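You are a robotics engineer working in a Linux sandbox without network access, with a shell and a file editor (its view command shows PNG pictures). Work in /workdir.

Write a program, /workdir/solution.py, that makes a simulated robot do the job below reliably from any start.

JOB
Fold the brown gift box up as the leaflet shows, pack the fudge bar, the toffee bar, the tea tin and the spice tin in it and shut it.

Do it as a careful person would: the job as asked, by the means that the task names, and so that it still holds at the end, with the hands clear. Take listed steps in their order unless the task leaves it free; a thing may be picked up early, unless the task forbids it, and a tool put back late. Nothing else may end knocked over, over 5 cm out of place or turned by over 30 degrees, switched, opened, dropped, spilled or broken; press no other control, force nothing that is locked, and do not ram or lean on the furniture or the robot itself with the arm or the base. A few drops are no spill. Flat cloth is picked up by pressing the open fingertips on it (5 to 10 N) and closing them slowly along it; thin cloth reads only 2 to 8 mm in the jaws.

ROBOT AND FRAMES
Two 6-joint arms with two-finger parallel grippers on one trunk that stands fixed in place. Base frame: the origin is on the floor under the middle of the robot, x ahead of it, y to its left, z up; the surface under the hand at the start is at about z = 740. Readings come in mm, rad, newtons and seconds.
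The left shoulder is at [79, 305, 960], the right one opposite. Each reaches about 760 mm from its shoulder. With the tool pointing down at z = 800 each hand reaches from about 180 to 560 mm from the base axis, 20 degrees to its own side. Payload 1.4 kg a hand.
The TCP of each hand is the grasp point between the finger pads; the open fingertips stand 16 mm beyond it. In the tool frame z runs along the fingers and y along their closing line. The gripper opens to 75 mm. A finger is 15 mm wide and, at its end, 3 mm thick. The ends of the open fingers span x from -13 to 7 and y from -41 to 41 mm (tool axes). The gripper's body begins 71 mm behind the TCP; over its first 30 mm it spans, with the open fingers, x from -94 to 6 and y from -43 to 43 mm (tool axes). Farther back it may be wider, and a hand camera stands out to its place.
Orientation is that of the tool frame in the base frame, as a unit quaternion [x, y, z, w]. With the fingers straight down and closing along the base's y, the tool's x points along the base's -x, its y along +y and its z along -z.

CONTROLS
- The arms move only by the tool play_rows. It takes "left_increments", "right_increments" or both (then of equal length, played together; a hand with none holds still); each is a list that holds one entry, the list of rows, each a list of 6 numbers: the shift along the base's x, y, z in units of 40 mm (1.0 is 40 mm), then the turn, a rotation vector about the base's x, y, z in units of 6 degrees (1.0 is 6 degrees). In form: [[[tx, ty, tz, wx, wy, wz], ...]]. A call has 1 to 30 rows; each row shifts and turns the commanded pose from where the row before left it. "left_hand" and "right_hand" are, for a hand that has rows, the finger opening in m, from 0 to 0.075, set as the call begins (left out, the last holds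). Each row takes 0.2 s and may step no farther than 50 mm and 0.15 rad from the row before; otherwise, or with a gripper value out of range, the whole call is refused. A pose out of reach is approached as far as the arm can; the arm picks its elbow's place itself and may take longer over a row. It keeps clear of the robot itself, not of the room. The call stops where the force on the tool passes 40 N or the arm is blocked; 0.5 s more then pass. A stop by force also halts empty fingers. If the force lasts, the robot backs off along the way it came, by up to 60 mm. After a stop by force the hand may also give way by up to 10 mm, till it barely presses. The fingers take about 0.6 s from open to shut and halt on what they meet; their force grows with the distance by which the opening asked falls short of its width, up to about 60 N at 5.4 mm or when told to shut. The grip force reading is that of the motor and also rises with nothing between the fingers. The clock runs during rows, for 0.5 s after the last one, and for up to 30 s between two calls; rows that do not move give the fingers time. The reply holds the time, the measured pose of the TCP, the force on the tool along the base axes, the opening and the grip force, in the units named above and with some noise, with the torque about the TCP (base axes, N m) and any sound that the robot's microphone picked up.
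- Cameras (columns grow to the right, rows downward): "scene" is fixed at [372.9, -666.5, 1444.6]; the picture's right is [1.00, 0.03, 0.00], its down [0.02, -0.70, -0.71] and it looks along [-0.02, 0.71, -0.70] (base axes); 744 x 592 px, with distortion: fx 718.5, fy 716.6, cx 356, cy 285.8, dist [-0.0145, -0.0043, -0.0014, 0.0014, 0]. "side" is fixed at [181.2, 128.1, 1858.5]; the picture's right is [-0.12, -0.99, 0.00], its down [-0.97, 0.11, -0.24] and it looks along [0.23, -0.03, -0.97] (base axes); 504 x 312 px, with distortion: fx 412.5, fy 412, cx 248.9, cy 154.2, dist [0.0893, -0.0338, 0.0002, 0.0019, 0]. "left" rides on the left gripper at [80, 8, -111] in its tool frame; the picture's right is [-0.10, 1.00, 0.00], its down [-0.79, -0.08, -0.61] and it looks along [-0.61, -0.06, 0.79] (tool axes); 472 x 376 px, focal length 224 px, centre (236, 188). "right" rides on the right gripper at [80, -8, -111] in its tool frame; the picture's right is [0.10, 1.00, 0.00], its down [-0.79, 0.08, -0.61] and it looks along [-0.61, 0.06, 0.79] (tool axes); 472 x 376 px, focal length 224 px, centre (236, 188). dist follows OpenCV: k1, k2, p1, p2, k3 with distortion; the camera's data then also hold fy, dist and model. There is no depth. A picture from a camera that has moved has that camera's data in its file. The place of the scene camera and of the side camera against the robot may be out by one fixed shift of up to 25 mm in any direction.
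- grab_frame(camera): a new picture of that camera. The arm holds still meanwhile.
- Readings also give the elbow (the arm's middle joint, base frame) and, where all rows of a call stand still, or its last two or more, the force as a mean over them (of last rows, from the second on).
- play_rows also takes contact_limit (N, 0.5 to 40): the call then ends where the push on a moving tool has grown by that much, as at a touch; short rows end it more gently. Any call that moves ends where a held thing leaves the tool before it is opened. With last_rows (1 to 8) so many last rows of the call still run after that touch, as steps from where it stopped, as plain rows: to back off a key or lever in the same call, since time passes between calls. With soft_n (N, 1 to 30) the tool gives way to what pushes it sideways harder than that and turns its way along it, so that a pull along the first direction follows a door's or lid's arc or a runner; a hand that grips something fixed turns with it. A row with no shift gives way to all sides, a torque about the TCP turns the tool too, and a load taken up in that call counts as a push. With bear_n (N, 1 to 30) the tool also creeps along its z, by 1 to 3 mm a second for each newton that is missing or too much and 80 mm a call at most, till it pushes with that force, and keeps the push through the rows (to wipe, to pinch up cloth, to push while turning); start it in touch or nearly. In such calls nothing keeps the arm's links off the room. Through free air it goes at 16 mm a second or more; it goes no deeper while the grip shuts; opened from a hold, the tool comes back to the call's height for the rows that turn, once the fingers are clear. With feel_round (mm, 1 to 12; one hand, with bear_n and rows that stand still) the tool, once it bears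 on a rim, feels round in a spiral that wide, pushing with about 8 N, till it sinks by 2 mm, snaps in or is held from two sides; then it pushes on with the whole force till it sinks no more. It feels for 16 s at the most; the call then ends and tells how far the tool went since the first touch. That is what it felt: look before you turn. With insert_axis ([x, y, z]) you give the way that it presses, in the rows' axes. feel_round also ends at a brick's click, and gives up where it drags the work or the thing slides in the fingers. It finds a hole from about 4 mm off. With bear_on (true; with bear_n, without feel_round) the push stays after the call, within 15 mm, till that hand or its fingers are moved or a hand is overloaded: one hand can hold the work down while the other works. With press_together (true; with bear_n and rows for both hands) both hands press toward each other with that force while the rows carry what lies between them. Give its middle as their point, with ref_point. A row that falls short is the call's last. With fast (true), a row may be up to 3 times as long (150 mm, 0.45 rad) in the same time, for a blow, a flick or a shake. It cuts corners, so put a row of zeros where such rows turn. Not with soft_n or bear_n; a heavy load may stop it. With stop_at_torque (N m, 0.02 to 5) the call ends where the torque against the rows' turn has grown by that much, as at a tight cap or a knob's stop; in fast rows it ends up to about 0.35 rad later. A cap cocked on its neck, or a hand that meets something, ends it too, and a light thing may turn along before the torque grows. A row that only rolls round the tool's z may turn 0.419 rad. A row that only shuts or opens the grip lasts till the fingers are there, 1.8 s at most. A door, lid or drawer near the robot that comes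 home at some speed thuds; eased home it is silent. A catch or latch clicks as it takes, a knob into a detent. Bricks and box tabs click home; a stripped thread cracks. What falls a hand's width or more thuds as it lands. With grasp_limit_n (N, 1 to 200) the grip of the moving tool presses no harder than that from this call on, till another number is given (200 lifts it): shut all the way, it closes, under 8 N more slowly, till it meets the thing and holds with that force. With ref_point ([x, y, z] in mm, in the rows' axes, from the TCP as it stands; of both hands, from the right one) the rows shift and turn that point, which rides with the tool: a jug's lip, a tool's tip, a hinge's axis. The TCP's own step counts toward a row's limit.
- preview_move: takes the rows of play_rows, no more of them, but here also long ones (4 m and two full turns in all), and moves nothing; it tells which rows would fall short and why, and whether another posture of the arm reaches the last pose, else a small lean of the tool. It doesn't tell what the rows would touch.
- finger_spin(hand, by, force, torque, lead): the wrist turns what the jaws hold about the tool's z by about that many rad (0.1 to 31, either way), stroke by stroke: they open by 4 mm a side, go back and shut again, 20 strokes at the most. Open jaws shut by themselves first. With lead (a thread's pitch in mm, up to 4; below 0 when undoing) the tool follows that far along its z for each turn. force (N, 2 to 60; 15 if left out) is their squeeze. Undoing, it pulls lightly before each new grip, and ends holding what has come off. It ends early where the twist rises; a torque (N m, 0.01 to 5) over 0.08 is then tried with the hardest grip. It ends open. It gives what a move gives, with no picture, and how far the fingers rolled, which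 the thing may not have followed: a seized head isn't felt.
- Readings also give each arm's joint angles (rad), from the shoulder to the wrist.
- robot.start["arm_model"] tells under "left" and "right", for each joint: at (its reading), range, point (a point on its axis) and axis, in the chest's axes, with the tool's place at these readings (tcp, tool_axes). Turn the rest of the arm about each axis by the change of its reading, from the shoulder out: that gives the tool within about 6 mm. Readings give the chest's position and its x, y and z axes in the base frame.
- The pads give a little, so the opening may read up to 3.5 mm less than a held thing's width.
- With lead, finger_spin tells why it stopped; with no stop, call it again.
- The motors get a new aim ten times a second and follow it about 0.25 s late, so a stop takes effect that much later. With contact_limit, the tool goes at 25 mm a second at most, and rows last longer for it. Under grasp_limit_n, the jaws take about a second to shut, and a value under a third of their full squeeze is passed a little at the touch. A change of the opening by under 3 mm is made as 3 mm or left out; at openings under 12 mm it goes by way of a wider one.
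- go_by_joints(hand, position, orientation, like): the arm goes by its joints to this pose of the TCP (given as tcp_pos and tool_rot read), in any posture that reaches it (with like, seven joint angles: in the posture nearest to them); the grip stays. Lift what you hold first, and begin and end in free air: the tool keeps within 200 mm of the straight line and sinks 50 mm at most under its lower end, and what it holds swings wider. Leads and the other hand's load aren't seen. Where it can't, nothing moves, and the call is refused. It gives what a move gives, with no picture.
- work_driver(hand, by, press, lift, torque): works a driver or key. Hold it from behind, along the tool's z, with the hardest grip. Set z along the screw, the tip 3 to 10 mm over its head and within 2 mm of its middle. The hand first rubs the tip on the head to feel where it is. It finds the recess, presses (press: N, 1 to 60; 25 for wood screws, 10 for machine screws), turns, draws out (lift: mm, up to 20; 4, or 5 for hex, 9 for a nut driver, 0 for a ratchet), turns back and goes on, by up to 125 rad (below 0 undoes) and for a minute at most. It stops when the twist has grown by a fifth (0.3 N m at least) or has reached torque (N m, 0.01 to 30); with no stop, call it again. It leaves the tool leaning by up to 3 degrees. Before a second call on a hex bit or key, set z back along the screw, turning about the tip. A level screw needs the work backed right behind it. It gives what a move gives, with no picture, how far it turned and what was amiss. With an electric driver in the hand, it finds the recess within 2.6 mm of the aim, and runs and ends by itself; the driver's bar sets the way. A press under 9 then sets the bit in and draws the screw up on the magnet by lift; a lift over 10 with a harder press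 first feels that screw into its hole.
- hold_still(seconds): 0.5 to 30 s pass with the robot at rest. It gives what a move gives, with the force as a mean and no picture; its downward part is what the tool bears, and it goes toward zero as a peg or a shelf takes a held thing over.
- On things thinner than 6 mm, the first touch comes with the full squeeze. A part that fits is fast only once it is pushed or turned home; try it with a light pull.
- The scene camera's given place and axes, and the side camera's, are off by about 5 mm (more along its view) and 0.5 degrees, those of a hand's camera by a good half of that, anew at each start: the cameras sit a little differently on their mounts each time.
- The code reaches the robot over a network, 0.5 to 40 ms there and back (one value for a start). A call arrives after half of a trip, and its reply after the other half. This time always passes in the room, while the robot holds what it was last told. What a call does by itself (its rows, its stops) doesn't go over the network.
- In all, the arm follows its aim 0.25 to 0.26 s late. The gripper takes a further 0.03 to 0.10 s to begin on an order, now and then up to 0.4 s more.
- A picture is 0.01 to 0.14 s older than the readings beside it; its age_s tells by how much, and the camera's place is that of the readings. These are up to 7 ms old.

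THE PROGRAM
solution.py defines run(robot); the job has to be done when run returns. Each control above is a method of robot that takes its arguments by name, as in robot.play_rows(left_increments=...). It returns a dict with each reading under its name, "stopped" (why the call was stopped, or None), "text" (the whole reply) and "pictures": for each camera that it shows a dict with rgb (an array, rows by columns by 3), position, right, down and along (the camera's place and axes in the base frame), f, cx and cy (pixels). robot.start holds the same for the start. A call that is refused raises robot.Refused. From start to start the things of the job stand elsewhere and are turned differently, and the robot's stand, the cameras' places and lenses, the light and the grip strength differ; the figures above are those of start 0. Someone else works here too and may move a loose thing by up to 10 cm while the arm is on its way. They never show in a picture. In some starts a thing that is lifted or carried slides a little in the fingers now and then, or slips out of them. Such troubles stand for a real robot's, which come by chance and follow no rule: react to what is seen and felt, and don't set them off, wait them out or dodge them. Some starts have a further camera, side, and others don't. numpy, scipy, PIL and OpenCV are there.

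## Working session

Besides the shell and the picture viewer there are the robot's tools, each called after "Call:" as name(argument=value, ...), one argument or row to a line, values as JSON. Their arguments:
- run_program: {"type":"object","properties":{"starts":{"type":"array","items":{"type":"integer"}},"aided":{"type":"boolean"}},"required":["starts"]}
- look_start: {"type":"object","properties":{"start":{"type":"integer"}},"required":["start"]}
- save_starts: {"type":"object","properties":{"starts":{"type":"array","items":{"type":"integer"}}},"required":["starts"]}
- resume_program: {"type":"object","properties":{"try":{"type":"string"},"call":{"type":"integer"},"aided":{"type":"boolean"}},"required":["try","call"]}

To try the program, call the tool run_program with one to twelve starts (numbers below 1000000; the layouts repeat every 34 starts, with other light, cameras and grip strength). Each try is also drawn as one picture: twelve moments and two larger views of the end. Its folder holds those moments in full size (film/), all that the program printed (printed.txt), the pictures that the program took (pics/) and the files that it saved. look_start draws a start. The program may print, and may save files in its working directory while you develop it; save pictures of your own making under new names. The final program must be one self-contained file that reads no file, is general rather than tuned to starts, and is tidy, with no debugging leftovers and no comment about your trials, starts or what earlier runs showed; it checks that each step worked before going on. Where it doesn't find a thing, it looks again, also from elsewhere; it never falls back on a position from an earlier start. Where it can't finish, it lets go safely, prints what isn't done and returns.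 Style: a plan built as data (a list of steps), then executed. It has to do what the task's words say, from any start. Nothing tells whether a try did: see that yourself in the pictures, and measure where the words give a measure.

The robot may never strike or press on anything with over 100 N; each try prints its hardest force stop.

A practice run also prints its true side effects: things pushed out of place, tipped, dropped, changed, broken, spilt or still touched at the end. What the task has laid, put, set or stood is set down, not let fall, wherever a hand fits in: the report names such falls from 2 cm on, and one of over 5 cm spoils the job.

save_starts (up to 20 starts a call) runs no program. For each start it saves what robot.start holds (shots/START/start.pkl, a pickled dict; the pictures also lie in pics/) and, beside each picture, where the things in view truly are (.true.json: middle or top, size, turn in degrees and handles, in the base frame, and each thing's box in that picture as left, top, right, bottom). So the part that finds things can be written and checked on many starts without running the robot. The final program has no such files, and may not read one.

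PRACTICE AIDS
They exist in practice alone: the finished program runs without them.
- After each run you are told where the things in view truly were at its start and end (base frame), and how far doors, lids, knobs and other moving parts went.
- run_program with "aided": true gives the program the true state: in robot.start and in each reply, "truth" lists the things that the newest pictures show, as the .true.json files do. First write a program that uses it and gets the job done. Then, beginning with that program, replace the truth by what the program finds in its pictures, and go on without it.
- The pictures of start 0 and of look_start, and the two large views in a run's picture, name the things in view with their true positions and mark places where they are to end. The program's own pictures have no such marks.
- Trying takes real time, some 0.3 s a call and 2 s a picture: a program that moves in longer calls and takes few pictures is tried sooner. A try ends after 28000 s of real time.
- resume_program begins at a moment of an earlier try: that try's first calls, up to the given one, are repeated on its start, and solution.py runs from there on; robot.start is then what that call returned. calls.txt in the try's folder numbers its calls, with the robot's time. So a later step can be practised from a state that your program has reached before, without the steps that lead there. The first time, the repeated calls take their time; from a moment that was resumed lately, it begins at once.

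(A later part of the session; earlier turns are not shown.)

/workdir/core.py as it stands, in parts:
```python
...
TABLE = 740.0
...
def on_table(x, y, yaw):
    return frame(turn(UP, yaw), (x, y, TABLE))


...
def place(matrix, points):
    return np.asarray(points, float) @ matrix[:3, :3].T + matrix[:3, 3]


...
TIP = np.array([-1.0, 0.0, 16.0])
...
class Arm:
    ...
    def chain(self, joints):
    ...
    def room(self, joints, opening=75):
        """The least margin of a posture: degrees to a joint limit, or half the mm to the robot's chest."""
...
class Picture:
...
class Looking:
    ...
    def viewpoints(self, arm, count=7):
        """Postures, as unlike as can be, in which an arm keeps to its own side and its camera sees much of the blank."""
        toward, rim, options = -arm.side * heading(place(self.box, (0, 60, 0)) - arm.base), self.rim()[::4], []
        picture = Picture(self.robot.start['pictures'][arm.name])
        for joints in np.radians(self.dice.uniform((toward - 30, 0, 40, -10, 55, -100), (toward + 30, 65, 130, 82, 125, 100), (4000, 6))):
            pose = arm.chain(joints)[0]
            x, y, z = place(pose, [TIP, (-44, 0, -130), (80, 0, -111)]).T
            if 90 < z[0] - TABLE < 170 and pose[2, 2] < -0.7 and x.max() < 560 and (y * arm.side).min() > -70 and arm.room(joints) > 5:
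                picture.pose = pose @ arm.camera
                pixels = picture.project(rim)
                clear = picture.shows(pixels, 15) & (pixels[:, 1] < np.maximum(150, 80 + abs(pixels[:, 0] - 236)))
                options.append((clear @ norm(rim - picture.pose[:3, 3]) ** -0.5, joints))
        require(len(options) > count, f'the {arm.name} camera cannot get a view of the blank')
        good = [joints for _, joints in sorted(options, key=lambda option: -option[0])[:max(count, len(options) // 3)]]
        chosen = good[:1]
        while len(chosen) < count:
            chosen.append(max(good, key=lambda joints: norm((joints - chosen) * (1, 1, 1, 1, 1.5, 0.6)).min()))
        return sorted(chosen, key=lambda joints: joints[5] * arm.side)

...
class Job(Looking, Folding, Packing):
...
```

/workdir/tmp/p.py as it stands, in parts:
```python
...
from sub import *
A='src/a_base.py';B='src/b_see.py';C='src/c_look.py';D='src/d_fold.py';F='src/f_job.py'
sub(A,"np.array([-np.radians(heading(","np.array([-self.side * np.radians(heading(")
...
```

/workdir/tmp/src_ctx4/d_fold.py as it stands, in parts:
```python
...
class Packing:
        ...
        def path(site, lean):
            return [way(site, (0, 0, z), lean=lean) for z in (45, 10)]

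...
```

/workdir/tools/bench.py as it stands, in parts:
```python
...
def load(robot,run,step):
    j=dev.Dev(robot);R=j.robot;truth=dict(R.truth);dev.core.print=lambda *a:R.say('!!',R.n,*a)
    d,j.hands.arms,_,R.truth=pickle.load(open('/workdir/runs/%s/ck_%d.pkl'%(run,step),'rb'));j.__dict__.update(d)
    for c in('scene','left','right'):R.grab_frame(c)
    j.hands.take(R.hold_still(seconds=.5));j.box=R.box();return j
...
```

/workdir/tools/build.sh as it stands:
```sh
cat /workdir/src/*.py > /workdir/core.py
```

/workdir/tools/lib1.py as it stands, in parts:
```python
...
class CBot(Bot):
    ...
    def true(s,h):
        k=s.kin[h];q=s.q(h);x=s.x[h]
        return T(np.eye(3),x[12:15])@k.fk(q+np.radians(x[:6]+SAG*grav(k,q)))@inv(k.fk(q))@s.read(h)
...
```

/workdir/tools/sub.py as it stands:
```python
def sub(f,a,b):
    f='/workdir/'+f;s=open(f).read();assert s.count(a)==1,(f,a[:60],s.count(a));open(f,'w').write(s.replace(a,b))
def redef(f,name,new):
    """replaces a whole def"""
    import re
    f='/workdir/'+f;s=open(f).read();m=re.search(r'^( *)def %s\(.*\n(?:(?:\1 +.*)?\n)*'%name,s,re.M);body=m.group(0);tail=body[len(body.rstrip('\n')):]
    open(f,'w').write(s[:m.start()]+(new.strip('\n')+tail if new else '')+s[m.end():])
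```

View /tmp/chk.png

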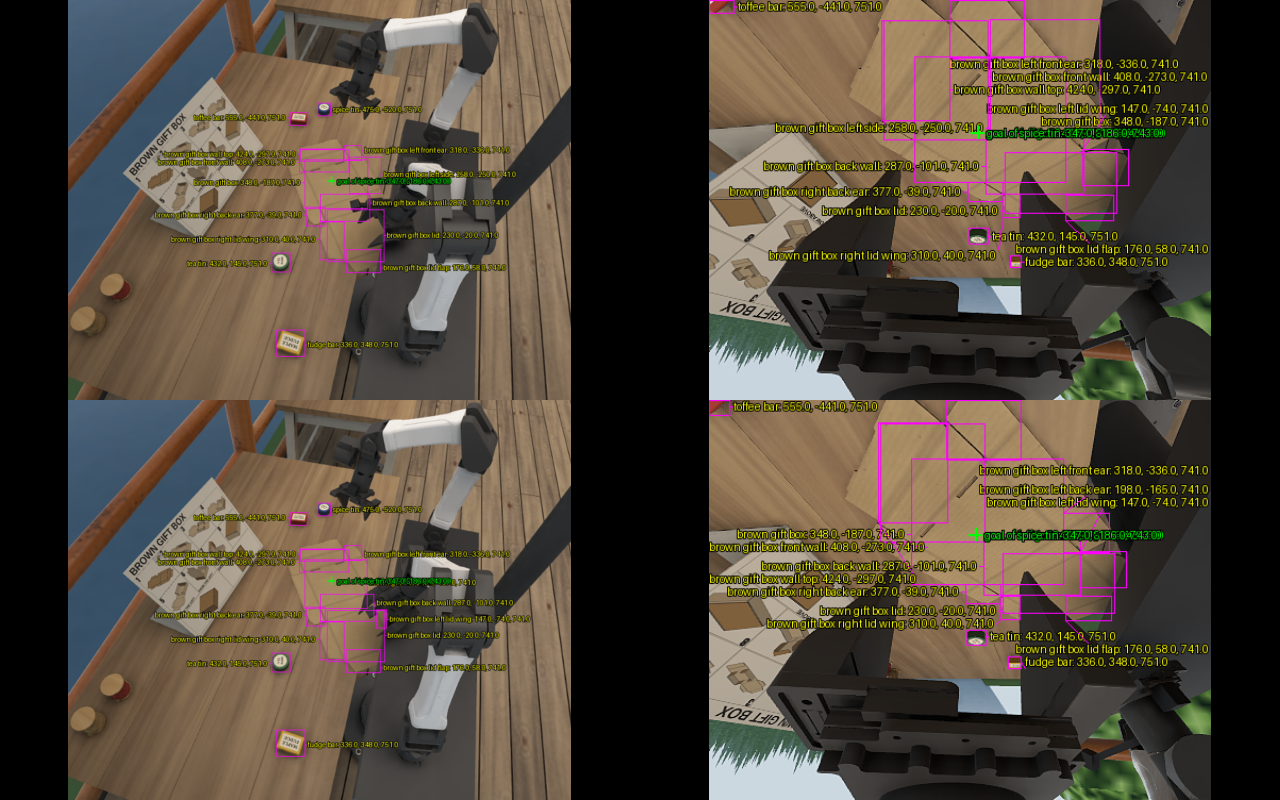

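```bash
cd /workdir && export OMP_NUM_THREADS=1 && cat > /tmp/vp.py <<'EOF'
import sys,pickle,json,glob,types
sys.path.insert(0,'/workdir')
import numpy as np, core as c
from multiprocessing import Pool
def one(s):
    st=pickle.load(open(f'shots/{s}/start.pkl','rb'))
    robot=types.SimpleNamespace(start=st)
    job=c.Job(robot)
    pic=c.Picture(st['pictures']['scene'])
    box=None
    for f in glob.glob(f'shots/{s}/pics/*.true.json'):
        t=json.load(open(f)); t=t if isinstance(t,list) else t.get('things',t)
        for e in t:
            if e.get('name')=='brown gift box': box=e
    if box is None: return s,'no truth'
    m=box['middle']; yaw=[v for k,v in box.items() if 'turn' in k][0]
    b=c.on_table(m[0],m[1],yaw); job.mirror=np.sign(b[1,1]); job.box=b@np.diag([job.mirror,1,1,1])
    out=[]
    for arm in ([job.hands.arms[0]]*4 if s==26 and len(sys.argv)>1 else job.hands.arms):
        try:
            v=job.viewpoints(arm)
            out.append([int(c.place(arm.chain(j)[0],[c.TIP,(-44,0,-130),(80,0,-111),(-44,0,-190)])[:,0].min()) for j in v])
            if s==26 and len(sys.argv)>1: out.append(['j0']+[int(np.degrees(j[0])) for j in v])
        except c.Trouble as e: out.append(str(e))
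    return s,(int(m[0]),int(m[1]),int(yaw)),out
if __name__=='__main__':
    with Pool(6) as p:
        for r in p.map(one,range(34)): print(*r)
EOF
python3 /tmp/vp.py x
```

```text
multiprocessing.pool.RemoteTraceback: 
"""
Traceback (most recent call last):
  File "/tmp/vp.py", line 16, in one
    m=box['middle']; yaw=[v for k,v in box.items() if 'turn' in k][0]
      ~~~^^^^^^^^^^
KeyError: 'middle'
"""

The above exception was the direct cause of the following exception:

Traceback (most recent call last):
  File "/tmp/vp.py", line 28, in <module>
    for r in p.map(one,range(34)): print(*r)
             ~~~~~^^^^^^^^^^^^^^^
KeyError: 'middle'
```

```bash
cd /workdir && head -c 400 shots/26/pics/000_scene.true.json; nproc
```

```text
{"time_s": 0.0, "things": [{"name": "brown gift box", "centre": [348.0, -187.0, 741.0], "size": [168.0, 158.0, 3.0], "yaw": 35.0, "tilt": 0, "foot_top_z": [740.0, 743.0], "box": [194, 269, 312, 335]}, {"name": "fudge bar", "centre": [336.0, 348.0, 751.0], "size": [62.0, 44.0, 22.0], "yaw": -2.0, "tilt": 0, "foot_top_z": [740.0, 762.0], "box": [438, 455, 497, 509]}, {"name": "brown gift box inside"2
```

```bash
cd /workdir && export OMP_NUM_THREADS=1 && sed -i "s/m=box\['middle'\]; yaw=.*/m=box['centre']; yaw=box['yaw']/; s/Pool(6)/Pool(2)/" /tmp/vp.py && python3 /tmp/vp.py x
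```

```text
0 (383, 165, -34) [[279, 382, 455, 334, 287, 437, 290], [35, 363, 245, 354, 238, 154, 267]]
1 (458, -47, 164) [[423, 300, 262, 238, 238, 333, 464], [355, 424, 194, 300, 479, 328, 371]]
2 (421, 43, 151) [[225, 441, 318, 291, 171, 343, 486], [426, 131, 265, 406, 227, 288, 281]]
3 (462, 22, 156) [[431, 336, 328, 271, 301, 350, 495], [446, 410, 158, 439, 254, 307, 321]]
4 (339, 127, 154) [[290, 230, 446, 273, 272, 169, 322], [32, 232, 273, 197, 249, 150, 379]]
5 (489, 120, -32) [[361, 344, 430, 426, 332, 410, 278], [283, 452, 247, 337, 378, 296, 162]]
6 (408, -57, -20) [[474, 237, 244, 321, 386, 315, 195], [311, 413, 141, 355, 418, 295, 295]]
7 (481, -55, 30) [[449, 231, 276, 272, 285, 269, 513], [142, 440, 329, 270, 429, 213, 319]]
8 (443, 122, 18) [[402, 371, 352, 411, 326, 302, 411], [76, 306, 343, 245, 360, 217, 194]]
9 (439, 117, 164) [[381, 354, 239, 355, 293, 183, 348], [412, 114, 346, 351, 384, 276, 167]]
10 (396, 134, 5) [[475, 263, 330, 221, 430, 411, 265], [30, 259, 240, 326, 235, 349, 199]]
11 (453, 37, -153) [[451, 235, 276, 274, 289, 368, 517], [160, 449, 417, 284, 446, 360, 335]]
12 (460, 65, 143) [[345, 481, 277, 381, 279, 323, 513], [120, 303, 406, 230, 391, 190, 404]]
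13 (456, 40, -44) [[365, 371, 399, 309, 214, 439, 319], [119, 302, 418, 230, 396, 189, 403]]
14 (468, -61, 145) [[419, 294, 259, 234, 232, 328, 458], [460, 425, 195, 267, 479, 329, 372]]
15 (549, 63, 25) [[474, 422, 288, 368, 308, 411, 413], [299, 400, 306, 273, 401, 413, 185]]
16 (434, -24, -7) [[266, 473, 326, 324, 342, 223, 398], [302, 399, 130, 354, 404, 288, 280]]
17 (385, 202, 150) [[364, 392, 485, 219, 205, 373, 443], [27, 228, 268, 193, 218, 317, 177]]
18 (452, -73, -165) [[423, 205, 261, 238, 238, 334, 465], [457, 213, 308, 496, 220, 338, 397]]
19 (469, -20, 148) [[290, 326, 430, 433, 199, 271, 477], [457, 434, 176, 268, 459, 318, 346]]
20 (459, 28, 48) [[378, 333, 302, 296, 273, 336, 534], [90, 297, 392, 254, 316, 398, 324]]
21 (532, 31, 156) [[454, 242, 278, 278, 294, 385, 522], [340, 453, 175, 357, 458, 317, 375]]
22 (440, 135, -6) [[372, 418, 488, 307, 256, 480, 409], [55, 379, 261, 346, 248, 171, 363]]
23 (448, -107, 131) [[296, 371, 389, 213, 204, 429, 296], [214, 364, 497, 295, 491, 388, 305]]
24 (443, -66, -18) [[450, 336, 306, 394, 279, 394, 286], [324, 431, 155, 356, 435, 305, 316]]
25 (471, -63, 176) [[425, 208, 263, 240, 241, 336, 468], [365, 436, 444, 209, 493, 336, 391]]
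26 (348, -187, 35) [[367, 62, 207, 250, 180, 99, 294], ['j0', 36, 87, 48, 36, 60, 69, 32], [178, 300, 220, 245, 249, 211, 8], ['j0', 69, 44, 57, 44, 44, 41, 84], [244, 149, 275, 335, 124, 51, 183], ['j0', 48, 74, 47, 37, 72, 79, 43], [304, 338, 127, 127, 320, 68, 306], ['j0', 36, 51, 76, 71, 39, 70, 32]]
27 (421, -4, -18) [[355, 460, 303, 290, 185, 414, 279], [295, 389, 123, 259, 395, 282, 179]]
28 (527, -128, -13) [[450, 232, 276, 272, 286, 377, 514], [207, 491, 301, 252, 485, 380, 338]]
29 (509, 11, -159) [[328, 404, 411, 277, 383, 233, 520], [410, 188, 394, 298, 472, 347, 263]]
30 (481, -158, 25) [[426, 181, 264, 242, 244, 339, 471], [460, 428, 197, 301, 482, 330, 375]]
31 (443, -77, -156) [[422, 205, 261, 238, 238, 333, 464], [224, 441, 279, 289, 393, 496, 397]]
32 (392, 22, 170) [[265, 424, 252, 313, 358, 240, 466], [310, 417, 140, 266, 417, 294, 294]]
33 (447, -149, 17) [[263, 423, 261, 238, 238, 333, 464], [459, 410, 184, 295, 468, 323, 358]]
```

```bash
cd /workdir && export OMP_NUM_THREADS=1 && python3 - <<'EOF'
import sys; sys.path.insert(0,'tools')
from sub import sub
sub('src/c_look.py',"""            x, y, z = place(pose, [TIP, (-44, 0, -130), (80, 0, -111)]).T
            if 90 < z[0] - TABLE < 170 and pose[2, 2] < -0.7 and x.max() < 560 and (y * arm.side).min() > -70 and arm.room(joints) > 5:
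""","""            x, y, z = place(pose, [TIP, (-44, 0, -130), (80, 0, -111)]).T
            in_front = ((150 < x) & (x < 560) & (y * arm.side > -70)).all()
            if in_front and 90 < z[0] - TABLE < 170 and pose[2, 2] < -0.7 and arm.room(joints) > 5:
""")
EOF
sh tools/build.sh && cp core.py solution.py && diff solution.py solution_073.py; python3 /tmp/vp.py | python3 -c "
import sys,re
for l in sys.stdin:
    s=l.split()[0]; v=eval(l[l.index('[['):]) if '[[' in l else l
    print(s,[ (len(a),min(a)) if isinstance(a,list) else a for a in v],end='; ')
"
```

```text
699,700c699
<             in_front = ((150 < x) & (x < 560) & (y * arm.side > -70)).all()
<             if in_front and 90 < z[0] - TABLE < 170 and pose[2, 2] < -0.7 and arm.room(joints) > 5:
---
>             if 90 < z[0] - TABLE < 170 and pose[2, 2] < -0.7 and x.max() < 560 and (y * arm.side).min() > -70 and arm.room(joints) > 5:
0 [(7, 279), (7, 171)]; 1 [(7, 238), (7, 194)]; 2 [(7, 171), (7, 188)]; 3 [(7, 208), (7, 158)]; 4 [(7, 169), (7, 150)]; 5 [(7, 278), (7, 162)]; 6 [(7, 195), (7, 202)]; 7 [(7, 231), (7, 150)]; 8 [(7, 302), (7, 194)]; 9 [(7, 183), (7, 167)]; 10 [(7, 221), (7, 176)]; 11 [(7, 235), (7, 160)]; 12 [(7, 277), (7, 190)]; 13 [(7, 214), (7, 189)]; 14 [(7, 232), (7, 195)]; 15 [(7, 288), (7, 185)]; 16 [(7, 223), (7, 229)]; 17 [(7, 205), (7, 177)]; 18 [(7, 205), (7, 213)]; 19 [(7, 199), (7, 176)]; 20 [(7, 240), (7, 254)]; 21 [(7, 242), (7, 175)]; 22 [(7, 256), (7, 164)]; 23 [(7, 204), (7, 214)]; 24 [(7, 279), (7, 155)]; 25 [(7, 208), (7, 209)]; 26 [(7, 177), (7, 169)]; 27 [(7, 185), (7, 205)]; 28 [(7, 232), (7, 207)]; 29 [(7, 277), (7, 188)]; 30 [(7, 181), (7, 197)]; 31 [(7, 205), (7, 224)]; 32 [(7, 207), (7, 214)]; 33 [(7, 205), (7, 184)]; 
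```

Call:
run_program(
  starts=[236,237,238,239,240,241,242,243,244,245,246,264],
)

```text
start 236: the program ran to its end; ended at 797 s after 536 calls; force stops 0; side effects: none; picture: runs/076_start236/film.png
truly, at the start (base frame, mm): brown gift box middle [392.0, 22.0, 741.0], turned 170.0 degrees; fudge bar middle [337.0, 372.0, 751.0], turned -130.0 degrees; brown gift box inside top [392.0, 20.0, 743.0], turned 170.0 degrees; toffee bar middle [591.0, -284.0, 751.0], turned 40.0 degrees; tea tin middle [390.0, 271.0, 751.0], turned 16.0 degrees; spice tin middle [385.0, -361.0, 751.0], turned 137.0 degrees; brown gift box right lid wing middle [259.0, -165.0, 741.0], turned to 0.0 degrees (shut 90.0, open 0.0); brown gift box lid middle [357.0, -179.0, 741.0], turned to 0.0 degrees (shut 90.0, open 0.0); brown gift box back wall middle [374.0, -81.0, 741.0], turned to -0.0 degrees (shut 90.0, open 0.0); brown gift box right back ear middle [266.0, -62.0, 741.0], turned to 0.0 degrees (shut 90.0, open 0.0); brown gift box right front ear middle [302.0, 144.0, 741.0], turned to -0.0 degrees (shut 90.0, open 0.0); brown gift box lid flap middle [340.0, -273.0, 741.0], turned to 0.0 degrees (shut 90.0, open 0.0); brown gift box left lid wing middle [454.0, -200.0, 741.0], turned to 0.0 degrees (shut 90.0, open 0.0); brown gift box wall top middle [415.0, 154.0, 741.0], turned to -0.0 degrees (shut 90.0, open 0.0); brown gift box right side middle [284.0, 41.0, 741.0], turned to -0.0 degrees (shut 90.0, open 0.0); brown gift box front wall middle [410.0, 125.0, 741.0], turned to -0.0 degrees (shut 90.0, open 0.0)
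truly, at the end (base frame, mm): brown gift box middle [388.0, 33.0, 741.0], turned -179.0 degrees; fudge bar middle [352.0, 61.0, 754.0], turned 91.0 degrees; brown gift box inside top [388.0, 31.0, 743.0], turned -179.0 degrees; toffee bar middle [420.0, 0.0, 754.0], turned 91.0 degrees; tea tin middle [422.0, 65.0, 754.0], turned -66.0 degrees; spice tin middle [352.0, -9.0, 754.0], turned -124.0 degrees; brown gift box wall top middle [387.0, 109.0, 793.0], turned to 89.9 degrees (shut 90.0, open 0.0); brown gift box right front ear middle [332.0, 108.0, 767.0], turned to 89.6 degrees (shut 90.0, open 0.0); brown gift box front wall middle [387.0, 112.0, 767.0], turned to 89.4 degrees (shut 90.0, open 0.0); brown gift box lid flap middle [387.0, 100.0, 773.0], turned to 87.8 degrees (shut 90.0, open 0.0); brown gift box inner wall middle [387.0, 105.0, 767.0], turned to 89.3 degrees (shut 90.0, open 0.0); brown gift box left front ear middle [442.0, 109.0, 767.0], turned to 89.6 degrees (shut 90.0, open 0.0); brown gift box right back ear middle [334.0, -44.0, 767.0], turned to 89.5 degrees (shut 90.0, open 0.0); brown gift box back wall middle [389.0, -47.0, 767.0], turned to 87.5 degrees (shut 90.0, open 0.0); brown gift box lid middle [388.0, 26.0, 793.0], turned to 91.8 degrees (shut 90.0, open 0.0); brown gift box right lid wing middle [309.0, 28.0, 774.0], turned to 92.9 degrees (shut 90.0, open 0.0)
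truly, parts that move: brown gift box right lid wing turns from 90 (shut) to 0 (open) degrees: 0 at the start, 0 to 172 on the way, 92.9 at the end; brown gift box lid turns from 90 (shut) to 0 (open) degrees: 0 at the start, -2.3 to 92.1 on the way, 91.8 at the end; brown gift box back wall turns from 90 (shut) to 0 (open) degrees: -0 at the start, -1.7 to 90.5 on the way, 87.5 at the end; brown gift box right back ear turns from 90 (shut) to 0 (open) degrees: 0 at the start, -77.7 to 171.9 on the way, 89.5 at the end; brown gift box right front ear turns from 90 (shut) to 0 (open) degrees: -0 at the start, -77.7 to 169.2 on the way, 89.6 at the end; brown gift box lid flap turns from 90 (shut) to 0 (open) degrees: 0 at the start, 0 to 134.4 on the way, 87.8 at the end; brown gift box left lid wing turns from 90 (shut) to 0 (open) degrees: 0 at the start, 0 to 172 on the way, 93.5 at the end; brown gift box wall top turns from 90 (shut) to 0 (open) degrees: -0 at the start, -0 to 97.9 on the way, 89.9 at the end
The box is folded, packed and shut.

start 237: the program ran to its end; ended at 861 s after 594 calls; force stops 0; side effects: none; picture: runs/076_start237/film.png
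truly, at the start (base frame, mm): brown gift box middle [447.0, -149.0, 741.0], turned 17.0 degrees; fudge bar middle [290.0, 205.0, 751.0], turned 177.0 degrees; brown gift box inside top [447.0, -147.0, 743.0], turned 17.0 degrees; toffee bar middle [212.0, -143.0, 751.0], turned 128.0 degrees; tea tin middle [267.0, 280.0, 751.0], turned -176.0 degrees; spice tin middle [227.0, -434.0, 751.0], turned -93.0 degrees; brown gift box left lid wing middle [293.0, 22.0, 741.0], turned to 0.0 degrees (shut 90.0, open 0.0); brown gift box lid middle [389.0, 47.0, 741.0], turned to 0.0 degrees (shut 90.0, open 0.0); brown gift box left back ear middle [313.0, -80.0, 741.0], turned to 0.0 degrees (shut 90.0, open 0.0); brown gift box lid flap middle [362.0, 138.0, 741.0], turned to 0.0 degrees (shut 90.0, open 0.0); brown gift box back wall middle [418.0, -49.0, 741.0], turned to -0.0 degrees (shut 90.0, open 0.0); brown gift box left front ear middle [372.0, -281.0, 741.0], turned to -0.0 degrees (shut 90.0, open 0.0); brown gift box left side middle [342.0, -180.0, 741.0], turned to -0.0 degrees (shut 90.0, open 0.0); brown gift box right lid wing middle [483.0, 78.0, 741.0], turned to 0.0 degrees (shut 90.0, open 0.0); brown gift box front wall middle [477.0, -250.0, 741.0], turned to -0.0 degrees (shut 90.0, open 0.0); brown gift box right back ear middle [523.0, -18.0, 741.0], turned to 0.0 degrees (shut 90.0, open 0.0)
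truly, at the end (base frame, mm): brown gift box middle [387.0, -31.0, 741.0], turned 0.0 degrees; fudge bar middle [421.0, 3.0, 754.0], turned 90.0 degrees; brown gift box inside top [387.0, -29.0, 743.0], turned 0.0 degrees; toffee bar middle [352.0, -60.0, 754.0], turned -90.0 degrees; tea tin middle [350.0, 8.0, 754.0], turned 152.0 degrees; spice tin middle [423.0, -66.0, 754.0], turned 44.0 degrees; brown gift box wall top middle [388.0, -107.0, 793.0], turned to 89.1 degrees (shut 90.0, open 0.0); brown gift box left front ear middle [333.0, -107.0, 767.0], turned to 89.6 degrees (shut 90.0, open 0.0); brown gift box front wall middle [388.0, -110.0, 767.0], turned to 89.4 degrees (shut 90.0, open 0.0); brown gift box lid flap middle [388.0, -99.0, 773.0], turned to 87.8 degrees (shut 90.0, open 0.0); brown gift box inner wall middle [388.0, -103.0, 767.0], turned to 90.1 degrees (shut 90.0, open 0.0); brown gift box right front ear middle [443.0, -107.0, 767.0], turned to 89.6 degrees (shut 90.0, open 0.0); brown gift box left back ear middle [332.0, 45.0, 767.0], turned to 89.5 degrees (shut 90.0, open 0.0); brown gift box back wall middle [387.0, 49.0, 767.0], turned to 87.5 degrees (shut 90.0, open 0.0); brown gift box lid middle [387.0, -24.0, 793.0], turned to 91.7 degrees (shut 90.0, open 0.0); brown gift box left lid wing middle [309.0, -27.0, 774.0], turned to 93.3 degrees (shut 90.0, open 0.0)
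truly, parts that move: brown gift box left lid wing turns from 90 (shut) to 0 (open) degrees: 0 at the start, 0 to 172 on the way, 93.3 at the end; brown gift box lid turns from 90 (shut) to 0 (open) degrees: 0 at the start, -1.7 to 92.5 on the way, 91.7 at the end; brown gift box left back ear turns from 90 (shut) to 0 (open) degrees: 0 at the start, -76.4 to 171.2 on the way, 89.5 at the end; brown gift box lid flap turns from 90 (shut) to 0 (open) degrees: 0 at the start, 0 to 133.7 on the way, 87.8 at the end; brown gift box back wall turns from 90 (shut) to 0 (open) degrees: -0 at the start, -1.8 to 90.5 on the way, 87.5 at the end; brown gift box left front ear turns from 90 (shut) to 0 (open) degrees: -0 at the start, -76.5 to 169.3 on the way, 89.6 at the end; brown gift box left side turns from 90 (shut) to 0 (open) degrees: -0 at the start, -0 to 160.5 on the way, 90.4 at the end; brown gift box right lid wing turns from 90 (shut) to 0 (open) degrees: 0 at the start, 0 to 172 on the way, 93 at the end
The box is folded, packed and shut.

start 238: the program ran to its end; ended at 907 s after 617 calls; force stops 3, the hardest at 40 N; side effects: none; picture: runs/076_start238/film.png
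truly, at the start (base frame, mm): brown gift box middle [383.0, 165.0, 741.0], turned -34.0 degrees; fudge bar middle [574.0, 563.0, 751.0], turned -112.0 degrees; brown gift box inside top [384.0, 167.0, 743.0], turned -34.0 degrees; toffee bar middle [362.0, -268.0, 751.0], turned 152.0 degrees; tea tin middle [342.0, 511.0, 751.0], turned 132.0 degrees; spice tin middle [546.0, -61.0, 751.0], turned 29.0 degrees; brown gift box inner wall middle [291.0, 31.0, 741.0], turned to -0.0 degrees (shut 90.0, open 0.0); brown gift box wall top middle [307.0, 55.0, 741.0], turned to -0.0 degrees (shut 90.0, open 0.0); brown gift box front wall middle [324.0, 79.0, 741.0], turned to -0.0 degrees (shut 90.0, open 0.0); brown gift box left side middle [292.0, 227.0, 741.0], turned to -0.0 degrees (shut 90.0, open 0.0); brown gift box left back ear middle [351.0, 313.0, 741.0], turned to 0.0 degrees (shut 90.0, open 0.0); brown gift box right front ear middle [414.0, 17.0, 741.0], turned to -0.0 degrees (shut 90.0, open 0.0); brown gift box left front ear middle [233.0, 140.0, 741.0], turned to -0.0 degrees (shut 90.0, open 0.0); brown gift box back wall middle [442.0, 252.0, 741.0], turned to -0.0 degrees (shut 90.0, open 0.0); brown gift box left lid wing middle [418.0, 392.0, 741.0], turned to 0.0 degrees (shut 90.0, open 0.0); brown gift box right side middle [473.0, 103.0, 741.0], turned to -0.0 degrees (shut 90.0, open 0.0)
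truly, at the end (base frame, mm): brown gift box middle [383.0, -28.0, 741.0], turned 0.0 degrees; fudge bar middle [417.0, 10.0, 754.0], turned 90.0 degrees; brown gift box inside top [383.0, -26.0, 743.0], turned 0.0 degrees; toffee bar middle [346.0, -53.0, 754.0], turned -91.0 degrees; tea tin middle [346.0, 17.0, 754.0], turned 0.0 degrees; spice tin middle [420.0, -57.0, 754.0], turned 97.0 degrees; brown gift box wall top middle [383.0, -104.0, 793.0], turned to 89.9 degrees (shut 90.0, open 0.0); brown gift box left front ear middle [328.0, -104.0, 767.0], turned to 89.6 degrees (shut 90.0, open 0.0); brown gift box front wall middle [383.0, -107.0, 767.0], turned to 89.4 degrees (shut 90.0, open 0.0); brown gift box inner wall middle [383.0, -100.0, 767.0], turned to 89.3 degrees (shut 90.0, open 0.0); brown gift box lid flap middle [383.0, -96.0, 773.0], turned to 87.7 degrees (shut 90.0, open 0.0); brown gift box left back ear middle [328.0, 48.0, 767.0], turned to 89.5 degrees (shut 90.0, open 0.0); brown gift box back wall middle [384.0, 52.0, 767.0], turned to 87.5 degrees (shut 90.0, open 0.0); brown gift box lid middle [383.0, -21.0, 793.0], turned to 91.9 degrees (shut 90.0, open 0.0); brown gift box left lid wing middle [305.0, -24.0, 774.0], turned to 94.1 degrees (shut 90.0, open 0.0); brown gift box left side middle [299.0, -28.0, 767.0], turned to 90.2 degrees (shut 90.0, open 0.0)
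truly, parts that move: brown gift box inner wall turns from 90 (shut) to 0 (open) degrees: -0 at the start, -0.1 to 115.4 on the way, 89.3 at the end; brown gift box wall top turns from 90 (shut) to 0 (open) degrees: -0 at the start, -0.1 to 98.1 on the way, 89.9 at the end; brown gift box front wall turns from 90 (shut) to 0 (open) degrees: -0 at the start, -0 to 90.5 on the way, 89.4 at the end; brown gift box left side turns from 90 (shut) to 0 (open) degrees: -0 at the start, -0 to 161.1 on the way, 90.2 at the end; brown gift box left back ear turns from 90 (shut) to 0 (open) degrees: 0 at the start, -78.2 to 171.9 on the way, 89.5 at the end; brown gift box right front ear turns from 90 (shut) to 0 (open) degrees: -0 at the start, -76.5 to 170.8 on the way, 89.6 at the end; brown gift box left front ear turns from 90 (shut) to 0 (open) degrees: -0 at the start, -78.3 to 169.8 on the way, 89.6 at the end; brown gift box back wall turns from 90 (shut) to 0 (open) degrees: -0 at the start, -1.6 to 90.5 on the way, 87.5 at the end
The box is folded, packed and shut.

start 239: the program ran to its end; ended at 866 s after 601 calls; force stops 0; side effects: none; picture: runs/076_start239/film.png
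truly, at the start (base frame, mm): brown gift box middle [458.0, -47.0, 741.0], turned 164.0 degrees; fudge bar middle [434.0, 311.0, 751.0], turned -178.0 degrees; brown gift box inside top [457.0, -49.0, 743.0], turned 164.0 degrees; toffee bar middle [523.0, -346.0, 751.0], turned 19.0 degrees; tea tin middle [653.0, 342.0, 751.0], turned 160.0 degrees; spice tin middle [677.0, -462.0, 751.0], turned -175.0 degrees; brown gift box right front ear middle [381.0, 84.0, 741.0], turned to -0.0 degrees (shut 90.0, open 0.0); brown gift box right side middle [352.0, -17.0, 741.0], turned to -0.0 degrees (shut 90.0, open 0.0); brown gift box lid flap middle [376.0, -335.0, 741.0], turned to 0.0 degrees (shut 90.0, open 0.0); brown gift box right back ear middle [324.0, -118.0, 741.0], turned to 0.0 degrees (shut 90.0, open 0.0); brown gift box front wall middle [486.0, 54.0, 741.0], turned to -0.0 degrees (shut 90.0, open 0.0); brown gift box wall top middle [494.0, 81.0, 741.0], turned to -0.0 degrees (shut 90.0, open 0.0); brown gift box right lid wing middle [306.0, -220.0, 741.0], turned to 0.0 degrees (shut 90.0, open 0.0); brown gift box inner wall middle [502.0, 109.0, 741.0], turned to -0.0 degrees (shut 90.0, open 0.0); brown gift box lid middle [402.0, -244.0, 741.0], turned to 0.0 degrees (shut 90.0, open 0.0); brown gift box back wall middle [429.0, -148.0, 741.0], turned to -0.0 degrees (shut 90.0, open 0.0)
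truly, at the end (base frame, mm): brown gift box middle [385.0, 30.0, 741.0], turned -179.0 degrees; fudge bar middle [349.0, 59.0, 754.0], turned 90.0 degrees; toffee bar middle [419.0, -4.0, 754.0], turned 90.0 degrees; tea tin middle [421.0, 64.0, 754.0], turned 63.0 degrees; spice tin middle [350.0, -8.0, 754.0], turned -73.0 degrees; brown gift box wall top middle [384.0, 106.0, 793.0], turned to 89.0 degrees (shut 90.0, open 0.0); brown gift box front wall middle [384.0, 110.0, 767.0], turned to 89.4 degrees (shut 90.0, open 0.0); brown gift box lid flap middle [384.0, 98.0, 774.0], turned to 87.9 degrees (shut 90.0, open 0.0); brown gift box inner wall middle [384.0, 102.0, 767.0], turned to 90.2 degrees (shut 90.0, open 0.0); brown gift box left front ear middle [439.0, 107.0, 767.0], turned to 89.6 degrees (shut 90.0, open 0.0); brown gift box right back ear middle [331.0, -46.0, 767.0], turned to 89.5 degrees (shut 90.0, open 0.0); brown gift box back wall middle [386.0, -50.0, 767.0], turned to 87.5 degrees (shut 90.0, open 0.0); brown gift box lid middle [385.0, 23.0, 794.0], turned to 91.7 degrees (shut 90.0, open 0.0); brown gift box right lid wing middle [306.0, 26.0, 774.0], turned to 92.5 degrees (shut 90.0, open 0.0); brown gift box right side middle [301.0, 29.0, 767.0], turned to 90.4 degrees (shut 90.0, open 0.0); brown gift box left back ear middle [441.0, -45.0, 767.0], turned to 89.4 degrees (shut 90.0, open 0.0)
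truly, parts that move: brown gift box right front ear turns from 90 (shut) to 0 (open) degrees: -0 at the start, -77 to 170.2 on the way, 89.6 at the end; brown gift box right side turns from 90 (shut) to 0 (open) degrees: -0 at the start, -0 to 160.7 on the way, 90.4 at the end; brown gift box lid flap turns from 90 (shut) to 0 (open) degrees: 0 at the start, 0 to 134.2 on the way, 87.9 at the end; brown gift box right back ear turns from 90 (shut) to 0 (open) degrees: 0 at the start, -77 to 171.9 on the way, 89.5 at the end; brown gift box front wall turns from 90 (shut) to 0 (open) degrees: -0 at the start, -0 to 90.5 on the way, 89.4 at the end; brown gift box wall top turns from 90 (shut) to 0 (open) degrees: -0 at the start, -0 to 97.2 on the way, 89 at the end; brown gift box right lid wing turns from 90 (shut) to 0 (open) degrees: 0 at the start, 0 to 172 on the way, 92.5 at the end; brown gift box inner wall turns from 90 (shut) to 0 (open) degrees: -0 at the start, -0 to 105.1 on the way, 90.2 at the end
The box is folded, packed and shut.

start 240: the program ran to its end; ended at 834 s after 566 calls; force stops 0; side effects: none; picture: runs/076_start240/film.png
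truly, at the start (base frame, mm): brown gift box middle [421.0, 43.0, 741.0], turned 151.0 degrees; fudge bar middle [523.0, 282.0, 751.0], turned 5.0 degrees; brown gift box inside top [420.0, 41.0, 743.0], turned 151.0 degrees; toffee bar middle [469.0, -391.0, 751.0], turned -51.0 degrees; tea tin middle [349.0, 321.0, 751.0], turned -76.0 degrees; spice tin middle [268.0, -333.0, 751.0], turned -74.0 degrees; brown gift box right side middle [325.0, 96.0, 741.0], turned to -0.0 degrees (shut 90.0, open 0.0); brown gift box right front ear middle [376.0, 187.0, 741.0], turned to -0.0 degrees (shut 90.0, open 0.0); brown gift box lid middle [322.0, -136.0, 741.0], turned to 0.0 degrees (shut 90.0, open 0.0); brown gift box lid flap middle [277.0, -219.0, 741.0], turned to 0.0 degrees (shut 90.0, open 0.0); brown gift box right lid wing middle [234.0, -91.0, 741.0], turned to 0.0 degrees (shut 90.0, open 0.0); brown gift box left lid wing middle [408.0, -187.0, 741.0], turned to 0.0 degrees (shut 90.0, open 0.0); brown gift box back wall middle [370.0, -49.0, 741.0], turned to -0.0 degrees (shut 90.0, open 0.0); brown gift box right back ear middle [275.0, 4.0, 741.0], turned to 0.0 degrees (shut 90.0, open 0.0); brown gift box front wall middle [472.0, 134.0, 741.0], turned to -0.0 degrees (shut 90.0, open 0.0); brown gift box wall top middle [485.0, 160.0, 741.0], turned to -0.0 degrees (shut 90.0, open 0.0)
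truly, at the end (base frame, mm): brown gift box middle [383.0, 36.0, 741.0], turned -179.0 degrees; brown gift box inside top [383.0, 35.0, 743.0], turned -179.0 degrees; toffee bar middle [417.0, 2.0, 754.0], turned 91.0 degrees; tea tin middle [419.0, 68.0, 754.0], turned -171.0 degrees; spice tin middle [346.0, -5.0, 754.0], turned -23.0 degrees; brown gift box wall top middle [382.0, 112.0, 793.0], turned to 89.4 degrees (shut 90.0, open 0.0); brown gift box right front ear middle [328.0, 112.0, 767.0], turned to 89.6 degrees (shut 90.0, open 0.0); brown gift box front wall middle [382.0, 116.0, 767.0], turned to 89.4 degrees (shut 90.0, open 0.0); brown gift box inner wall middle [382.0, 108.0, 767.0], turned to 89.8 degrees (shut 90.0, open 0.0); brown gift box lid flap middle [383.0, 104.0, 773.0], turned to 87.6 degrees (shut 90.0, open 0.0); brown gift box left front ear middle [437.0, 113.0, 767.0], turned to 89.6 degrees (shut 90.0, open 0.0); brown gift box right back ear middle [329.0, -40.0, 767.0], turned to 89.5 degrees (shut 90.0, open 0.0); brown gift box back wall middle [384.0, -44.0, 767.0], turned to 87.5 degrees (shut 90.0, open 0.0); brown gift box lid middle [383.0, 29.0, 793.0], turned to 92.0 degrees (shut 90.0, open 0.0); brown gift box right lid wing middle [305.0, 32.0, 774.0], turned to 92.9 degrees (shut 90.0, open 0.0); brown gift box right side middle [299.0, 35.0, 767.0], turned to 90.6 degrees (shut 90.0, open 0.0)
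truly, parts that move: brown gift box right side turns from 90 (shut) to 0 (open) degrees: -0 at the start, -0 to 161 on the way, 90.6 at the end; brown gift box right front ear turns from 90 (shut) to 0 (open) degrees: -0 at the start, -78.2 to 170.4 on the way, 89.6 at the end; brown gift box lid turns from 90 (shut) to 0 (open) degrees: 0 at the start, -0.8 to 92.1 on the way, 92 at the end; brown gift box lid flap turns from 90 (shut) to 0 (open) degrees: 0 at the start, 0 to 131 on the way, 87.6 at the end; brown gift box right lid wing turns from 90 (shut) to 0 (open) degrees: 0 at the start, 0 to 172 on the way, 92.9 at the end; brown gift box left lid wing turns from 90 (shut) to 0 (open) degrees: 0 at the start, 0 to 172 on the way, 93.1 at the end; brown gift box back wall turns from 90 (shut) to 0 (open) degrees: -0 at the start, -1.8 to 90.5 on the way, 87.5 at the end; brown gift box right back ear turns from 90 (shut) to 0 (open) degrees: 0 at the start, -78.1 to 171.9 on the way, 89.5 at the end
The box is folded, packed and shut.

start 241: the program ran to its end; ended at 769 s after 538 calls; force stops 1, the hardest at 40 N; side effects: none; picture: runs/076_start241/film.png
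truly, at the start (base frame, mm): brown gift box middle [462.0, 22.0, 741.0], turned 156.0 degrees; fudge bar middle [470.0, 487.0, 751.0], turned 90.0 degrees; brown gift box inside top [461.0, 21.0, 743.0], turned 156.0 degrees; toffee bar middle [231.0, -288.0, 751.0], turned 99.0 degrees; tea tin middle [396.0, 354.0, 751.0], turned -39.0 degrees; spice tin middle [506.0, -376.0, 751.0], turned -88.0 degrees; brown gift box right front ear middle [403.0, 162.0, 741.0], turned to -0.0 degrees (shut 90.0, open 0.0); brown gift box right side middle [361.0, 66.0, 741.0], turned to -0.0 degrees (shut 90.0, open 0.0); brown gift box right back ear middle [320.0, -30.0, 741.0], turned to 0.0 degrees (shut 90.0, open 0.0); brown gift box right lid wing middle [288.0, -129.0, 741.0], turned to 0.0 degrees (shut 90.0, open 0.0); brown gift box front wall middle [503.0, 118.0, 741.0], turned to -0.0 degrees (shut 90.0, open 0.0); brown gift box wall top middle [515.0, 145.0, 741.0], turned to -0.0 degrees (shut 90.0, open 0.0); brown gift box inner wall middle [526.0, 171.0, 741.0], turned to -0.0 degrees (shut 90.0, open 0.0); brown gift box lid middle [380.0, -165.0, 741.0], turned to 0.0 degrees (shut 90.0, open 0.0); brown gift box back wall middle [420.0, -74.0, 741.0], turned to -0.0 degrees (shut 90.0, open 0.0); brown gift box lid flap middle [342.0, -252.0, 741.0], turned to 0.0 degrees (shut 90.0, open 0.0)
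truly, at the end (base frame, mm): brown gift box middle [382.0, 32.0, 741.0], turned -180.0 degrees; fudge bar middle [345.0, 58.0, 754.0], turned -90.0 degrees; brown gift box inside top [382.0, 30.0, 743.0], turned -180.0 degrees; toffee bar middle [231.0, -288.0, 751.0], turned 99.0 degrees; tea tin middle [368.0, 399.0, 751.0], turned -26.0 degrees; spice tin middle [506.0, -376.0, 751.0], turned -88.0 degrees; brown gift box lid flap middle [383.0, -213.0, 867.0], turned to 69.3 degrees (shut 90.0, open 0.0); brown gift box right lid wing middle [305.0, -147.0, 826.0], turned to 92.8 degrees (shut 90.0, open 0.0); brown gift box lid middle [383.0, -154.0, 807.0], turned to -0.3 degrees (shut 90.0, open 0.0); brown gift box left lid wing middle [462.0, -146.0, 826.0], turned to 93.2 degrees (shut 90.0, open 0.0); brown gift box wall top middle [382.0, 108.0, 793.0], turned to 90.2 degrees (shut 90.0, open 0.0); brown gift box right front ear middle [328.0, 107.0, 767.0], turned to 89.6 degrees (shut 90.0, open 0.0); brown gift box front wall middle [382.0, 111.0, 767.0], turned to 89.4 degrees (shut 90.0, open 0.0); brown gift box inner wall middle [382.0, 104.0, 767.0], turned to 89.0 degrees (shut 90.0, open 0.0); brown gift box left front ear middle [437.0, 108.0, 767.0], turned to 89.6 degrees (shut 90.0, open 0.0); brown gift box back wall middle [383.0, -69.0, 755.0], turned to 32.0 degrees (shut 90.0, open 0.0)
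truly, parts that move: brown gift box right front ear turns from 90 (shut) to 0 (open) degrees: -0 at the start, -78.4 to 170.3 on the way, 89.6 at the end; brown gift box right side turns from 90 (shut) to 0 (open) degrees: -0 at the start, -0 to 161.1 on the way, 90.8 at the end; brown gift box right back ear turns from 90 (shut) to 0 (open) degrees: 0 at the start, -78.4 to 170 on the way, 86.6 at the end; brown gift box right lid wing turns from 90 (shut) to 0 (open) degrees: 0 at the start, 0 to 172 on the way, 92.8 at the end; brown gift box front wall turns from 90 (shut) to 0 (open) degrees: -0 at the start, -0 to 90.5 on the way, 89.4 at the end; brown gift box wall top turns from 90 (shut) to 0 (open) degrees: -0 at the start, -0 to 97.6 on the way, 90.2 at the end; brown gift box inner wall turns from 90 (shut) to 0 (open) degrees: -0 at the start, -0 to 114.4 on the way, 89 at the end; brown gift box lid turns from 90 (shut) to 0 (open) degrees: 0 at the start, -1.5 to 1.7 on the way, -0.3 at the end
pack the toffee bar: the toffee bar cannot be reached
pack the toffee bar: the toffee bar cannot be reached
pack the toffee bar: the toffee bar cannot be reached
pack the toffee bar: the toffee bar cannot be reached
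pack the toffee bar: the toffee bar cannot be reached
pack the toffee bar: the toffee bar cannot be reached
Not done: pack the toffee bar, pack the tea tin, pack the spice tin, leave room for the flap, shut the lid

start 242: the program ran to its end; ended at 845 s after 568 calls; force stops 0; side effects: none; picture: runs/076_start242/film.png
truly, at the start (base frame, mm): brown gift box middle [339.0, 127.0, 741.0], turned 154.0 degrees; fudge bar middle [376.0, 493.0, 751.0], turned 108.0 degrees; brown gift box inside top [338.0, 125.0, 743.0], turned 154.0 degrees; toffee bar middle [472.0, -189.0, 751.0], turned 7.0 degrees; tea tin middle [523.0, 450.0, 751.0], turned 14.0 degrees; spice tin middle [418.0, -327.0, 751.0], turned 161.0 degrees; brown gift box right front ear middle [285.0, 269.0, 741.0], turned to -0.0 degrees (shut 90.0, open 0.0); brown gift box left lid wing middle [338.0, -103.0, 741.0], turned to 0.0 degrees (shut 90.0, open 0.0); brown gift box inner wall middle [409.0, 273.0, 741.0], turned to 0.0 degrees (shut 90.0, open 0.0); brown gift box lid flap middle [209.0, -143.0, 741.0], turned to 0.0 degrees (shut 90.0, open 0.0); brown gift box wall top middle [396.0, 247.0, 741.0], turned to -0.0 degrees (shut 90.0, open 0.0); brown gift box front wall middle [384.0, 221.0, 741.0], turned to -0.0 degrees (shut 90.0, open 0.0); brown gift box right side middle [240.0, 174.0, 741.0], turned to -0.0 degrees (shut 90.0, open 0.0); brown gift box lid middle [250.0, -58.0, 741.0], turned to 0.0 degrees (shut 90.0, open 0.0)
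truly, at the end (base frame, mm): brown gift box middle [385.0, 29.0, 741.0], turned -179.0 degrees; fudge bar middle [349.0, 56.0, 754.0], turned -89.0 degrees; brown gift box inside top [385.0, 28.0, 743.0], turned -179.0 degrees; toffee bar middle [418.0, -4.0, 754.0], turned 90.0 degrees; tea tin middle [420.0, 61.0, 754.0], turned -95.0 degrees; spice tin middle [348.0, -11.0, 754.0], turned -99.0 degrees; brown gift box wall top middle [384.0, 105.0, 793.0], turned to 89.5 degrees (shut 90.0, open 0.0); brown gift box right front ear middle [330.0, 105.0, 767.0], turned to 89.6 degrees (shut 90.0, open 0.0); brown gift box front wall middle [384.0, 109.0, 767.0], turned to 89.4 degrees (shut 90.0, open 0.0); brown gift box inner wall middle [384.0, 102.0, 767.0], turned to 89.7 degrees (shut 90.0, open 0.0); brown gift box lid flap middle [384.0, 97.0, 773.0], turned to 87.7 degrees (shut 90.0, open 0.0); brown gift box left front ear middle [439.0, 106.0, 767.0], turned to 89.6 degrees (shut 90.0, open 0.0); brown gift box right back ear middle [330.0, -47.0, 767.0], turned to 89.5 degrees (shut 90.0, open 0.0); brown gift box back wall middle [386.0, -51.0, 767.0], turned to 87.5 degrees (shut 90.0, open 0.0); brown gift box lid middle [385.0, 22.0, 793.0], turned to 91.9 degrees (shut 90.0, open 0.0); brown gift box right lid wing middle [307.0, 25.0, 774.0], turned to 93.6 degrees (shut 90.0, open 0.0)
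truly, parts that move: brown gift box right front ear turns from 90 (shut) to 0 (open) degrees: -0 at the start, -76.6 to 168.8 on the way, 89.6 at the end; brown gift box left lid wing turns from 90 (shut) to 0 (open) degrees: 0 at the start, 0 to 172 on the way, 93.4 at the end; brown gift box inner wall turns from 90 (shut) to 0 (open) degrees: 0 at the start, 0 to 110.2 on the way, 89.7 at the end; brown gift box lid flap turns from 90 (shut) to 0 (open) degrees: 0 at the start, 0 to 134.4 on the way, 87.7 at the end; brown gift box wall top turns from 90 (shut) to 0 (open) degrees: -0 at the start, -0 to 97.3 on the way, 89.5 at the end; brown gift box front wall turns from 90 (shut) to 0 (open) degrees: -0 at the start, -0 to 90.5 on the way, 89.4 at the end; brown gift box right side turns from 90 (shut) to 0 (open) degrees: -0 at the start, -0 to 160.6 on the way, 90.3 at the end; brown gift box lid turns from 90 (shut) to 0 (open) degrees: 0 at the start, -1.4 to 94.2 on the way, 91.9 at the end
pack the spice tin: the right hand was held up
The box is folded, packed and shut.

start 243: the program ran to its end; ended at 862 s after 579 calls; force stops 0; side effects: none; picture: runs/076_start243/film.png
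truly, at the start (base frame, mm): brown gift box middle [490.0, 120.0, 741.0], turned -32.0 degrees; fudge bar middle [474.0, 495.0, 751.0], turned 6.0 degrees; brown gift box inside top [490.0, 122.0, 743.0], turned -32.0 degrees; toffee bar middle [409.0, -186.0, 751.0], turned 97.0 degrees; tea tin middle [425.0, 387.0, 751.0], turned 170.0 degrees; spice tin middle [551.0, -314.0, 751.0], turned 47.0 degrees; brown gift box left back ear middle [452.0, 266.0, 741.0], turned to 0.0 degrees (shut 90.0, open 0.0); brown gift box left side middle [396.0, 178.0, 741.0], turned to -0.0 degrees (shut 90.0, open 0.0); brown gift box inner wall middle [404.0, -18.0, 741.0], turned to -0.0 degrees (shut 90.0, open 0.0); brown gift box wall top middle [419.0, 7.0, 741.0], turned to -0.0 degrees (shut 90.0, open 0.0); brown gift box front wall middle [434.0, 31.0, 741.0], turned to -0.0 degrees (shut 90.0, open 0.0); brown gift box left lid wing middle [515.0, 349.0, 741.0], turned to 0.0 degrees (shut 90.0, open 0.0); brown gift box left front ear middle [341.0, 89.0, 741.0], turned to -0.0 degrees (shut 90.0, open 0.0); brown gift box back wall middle [545.0, 209.0, 741.0], turned to -0.0 degrees (shut 90.0, open 0.0); brown gift box right front ear middle [527.0, -27.0, 741.0], turned to -0.0 degrees (shut 90.0, open 0.0); brown gift box lid middle [597.0, 294.0, 741.0], turned to 0.0 degrees (shut 90.0, open 0.0)
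truly, at the end (base frame, mm): brown gift box middle [385.0, -31.0, 741.0], turned 0.0 degrees; fudge bar middle [421.0, 5.0, 754.0], turned -89.0 degrees; brown gift box inside top [385.0, -29.0, 743.0], turned 0.0 degrees; toffee bar middle [346.0, -57.0, 754.0], turned 91.0 degrees; tea tin middle [352.0, 12.0, 754.0], turned 60.0 degrees; spice tin middle [419.0, -59.0, 754.0], turned 133.0 degrees; brown gift box wall top middle [385.0, -107.0, 793.0], turned to 88.4 degrees (shut 90.0, open 0.0); brown gift box left front ear middle [330.0, -107.0, 767.0], turned to 89.6 degrees (shut 90.0, open 0.0); brown gift box front wall middle [385.0, -110.0, 767.0], turned to 89.4 degrees (shut 90.0, open 0.0); brown gift box lid flap middle [385.0, -99.0, 773.0], turned to 87.8 degrees (shut 90.0, open 0.0); brown gift box inner wall middle [385.0, -103.0, 768.0], turned to 90.7 degrees (shut 90.0, open 0.0); brown gift box right front ear middle [440.0, -107.0, 767.0], turned to 89.6 degrees (shut 90.0, open 0.0); brown gift box left back ear middle [330.0, 45.0, 767.0], turned to 89.5 degrees (shut 90.0, open 0.0); brown gift box back wall middle [385.0, 49.0, 767.0], turned to 87.5 degrees (shut 90.0, open 0.0); brown gift box lid middle [385.0, -24.0, 793.0], turned to 91.7 degrees (shut 90.0, open 0.0); brown gift box left lid wing middle [307.0, -27.0, 774.0], turned to 92.8 degrees (shut 90.0, open 0.0)
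truly, parts that move: brown gift box left back ear turns from 90 (shut) to 0 (open) degrees: 0 at the start, -75.7 to 171.3 on the way, 89.5 at the end; brown gift box left side turns from 90 (shut) to 0 (open) degrees: -0 at the start, -0 to 160.3 on the way, 90.1 at the end; brown gift box inner wall turns from 90 (shut) to 0 (open) degrees: -0 at the start, -0 to 114 on the way, 90.7 at the end; brown gift box wall top turns from 90 (shut) to 0 (open) degrees: -0 at the start, -0 to 97.4 on the way, 88.4 at the end; brown gift box front wall turns from 90 (shut) to 0 (open) degrees: -0 at the start, -0 to 90.5 on the way, 89.4 at the end; brown gift box left lid wing turns from 90 (shut) to 0 (open) degrees: 0 at the start, 0 to 172 on the way, 92.8 at the end; brown gift box left front ear turns from 90 (shut) to 0 (open) degrees: -0 at the start, -75.7 to 171.9 on the way, 89.6 at the end; brown gift box back wall turns from 90 (shut) to 0 (open) degrees: -0 at the start, -1.7 to 90.5 on the way, 87.5 at the end
The box is folded, packed and shut.

start 244: the program ran to its end; ended at 799 s after 543 calls; force stops 0; side effects: none; picture: runs/076_start244/film.png
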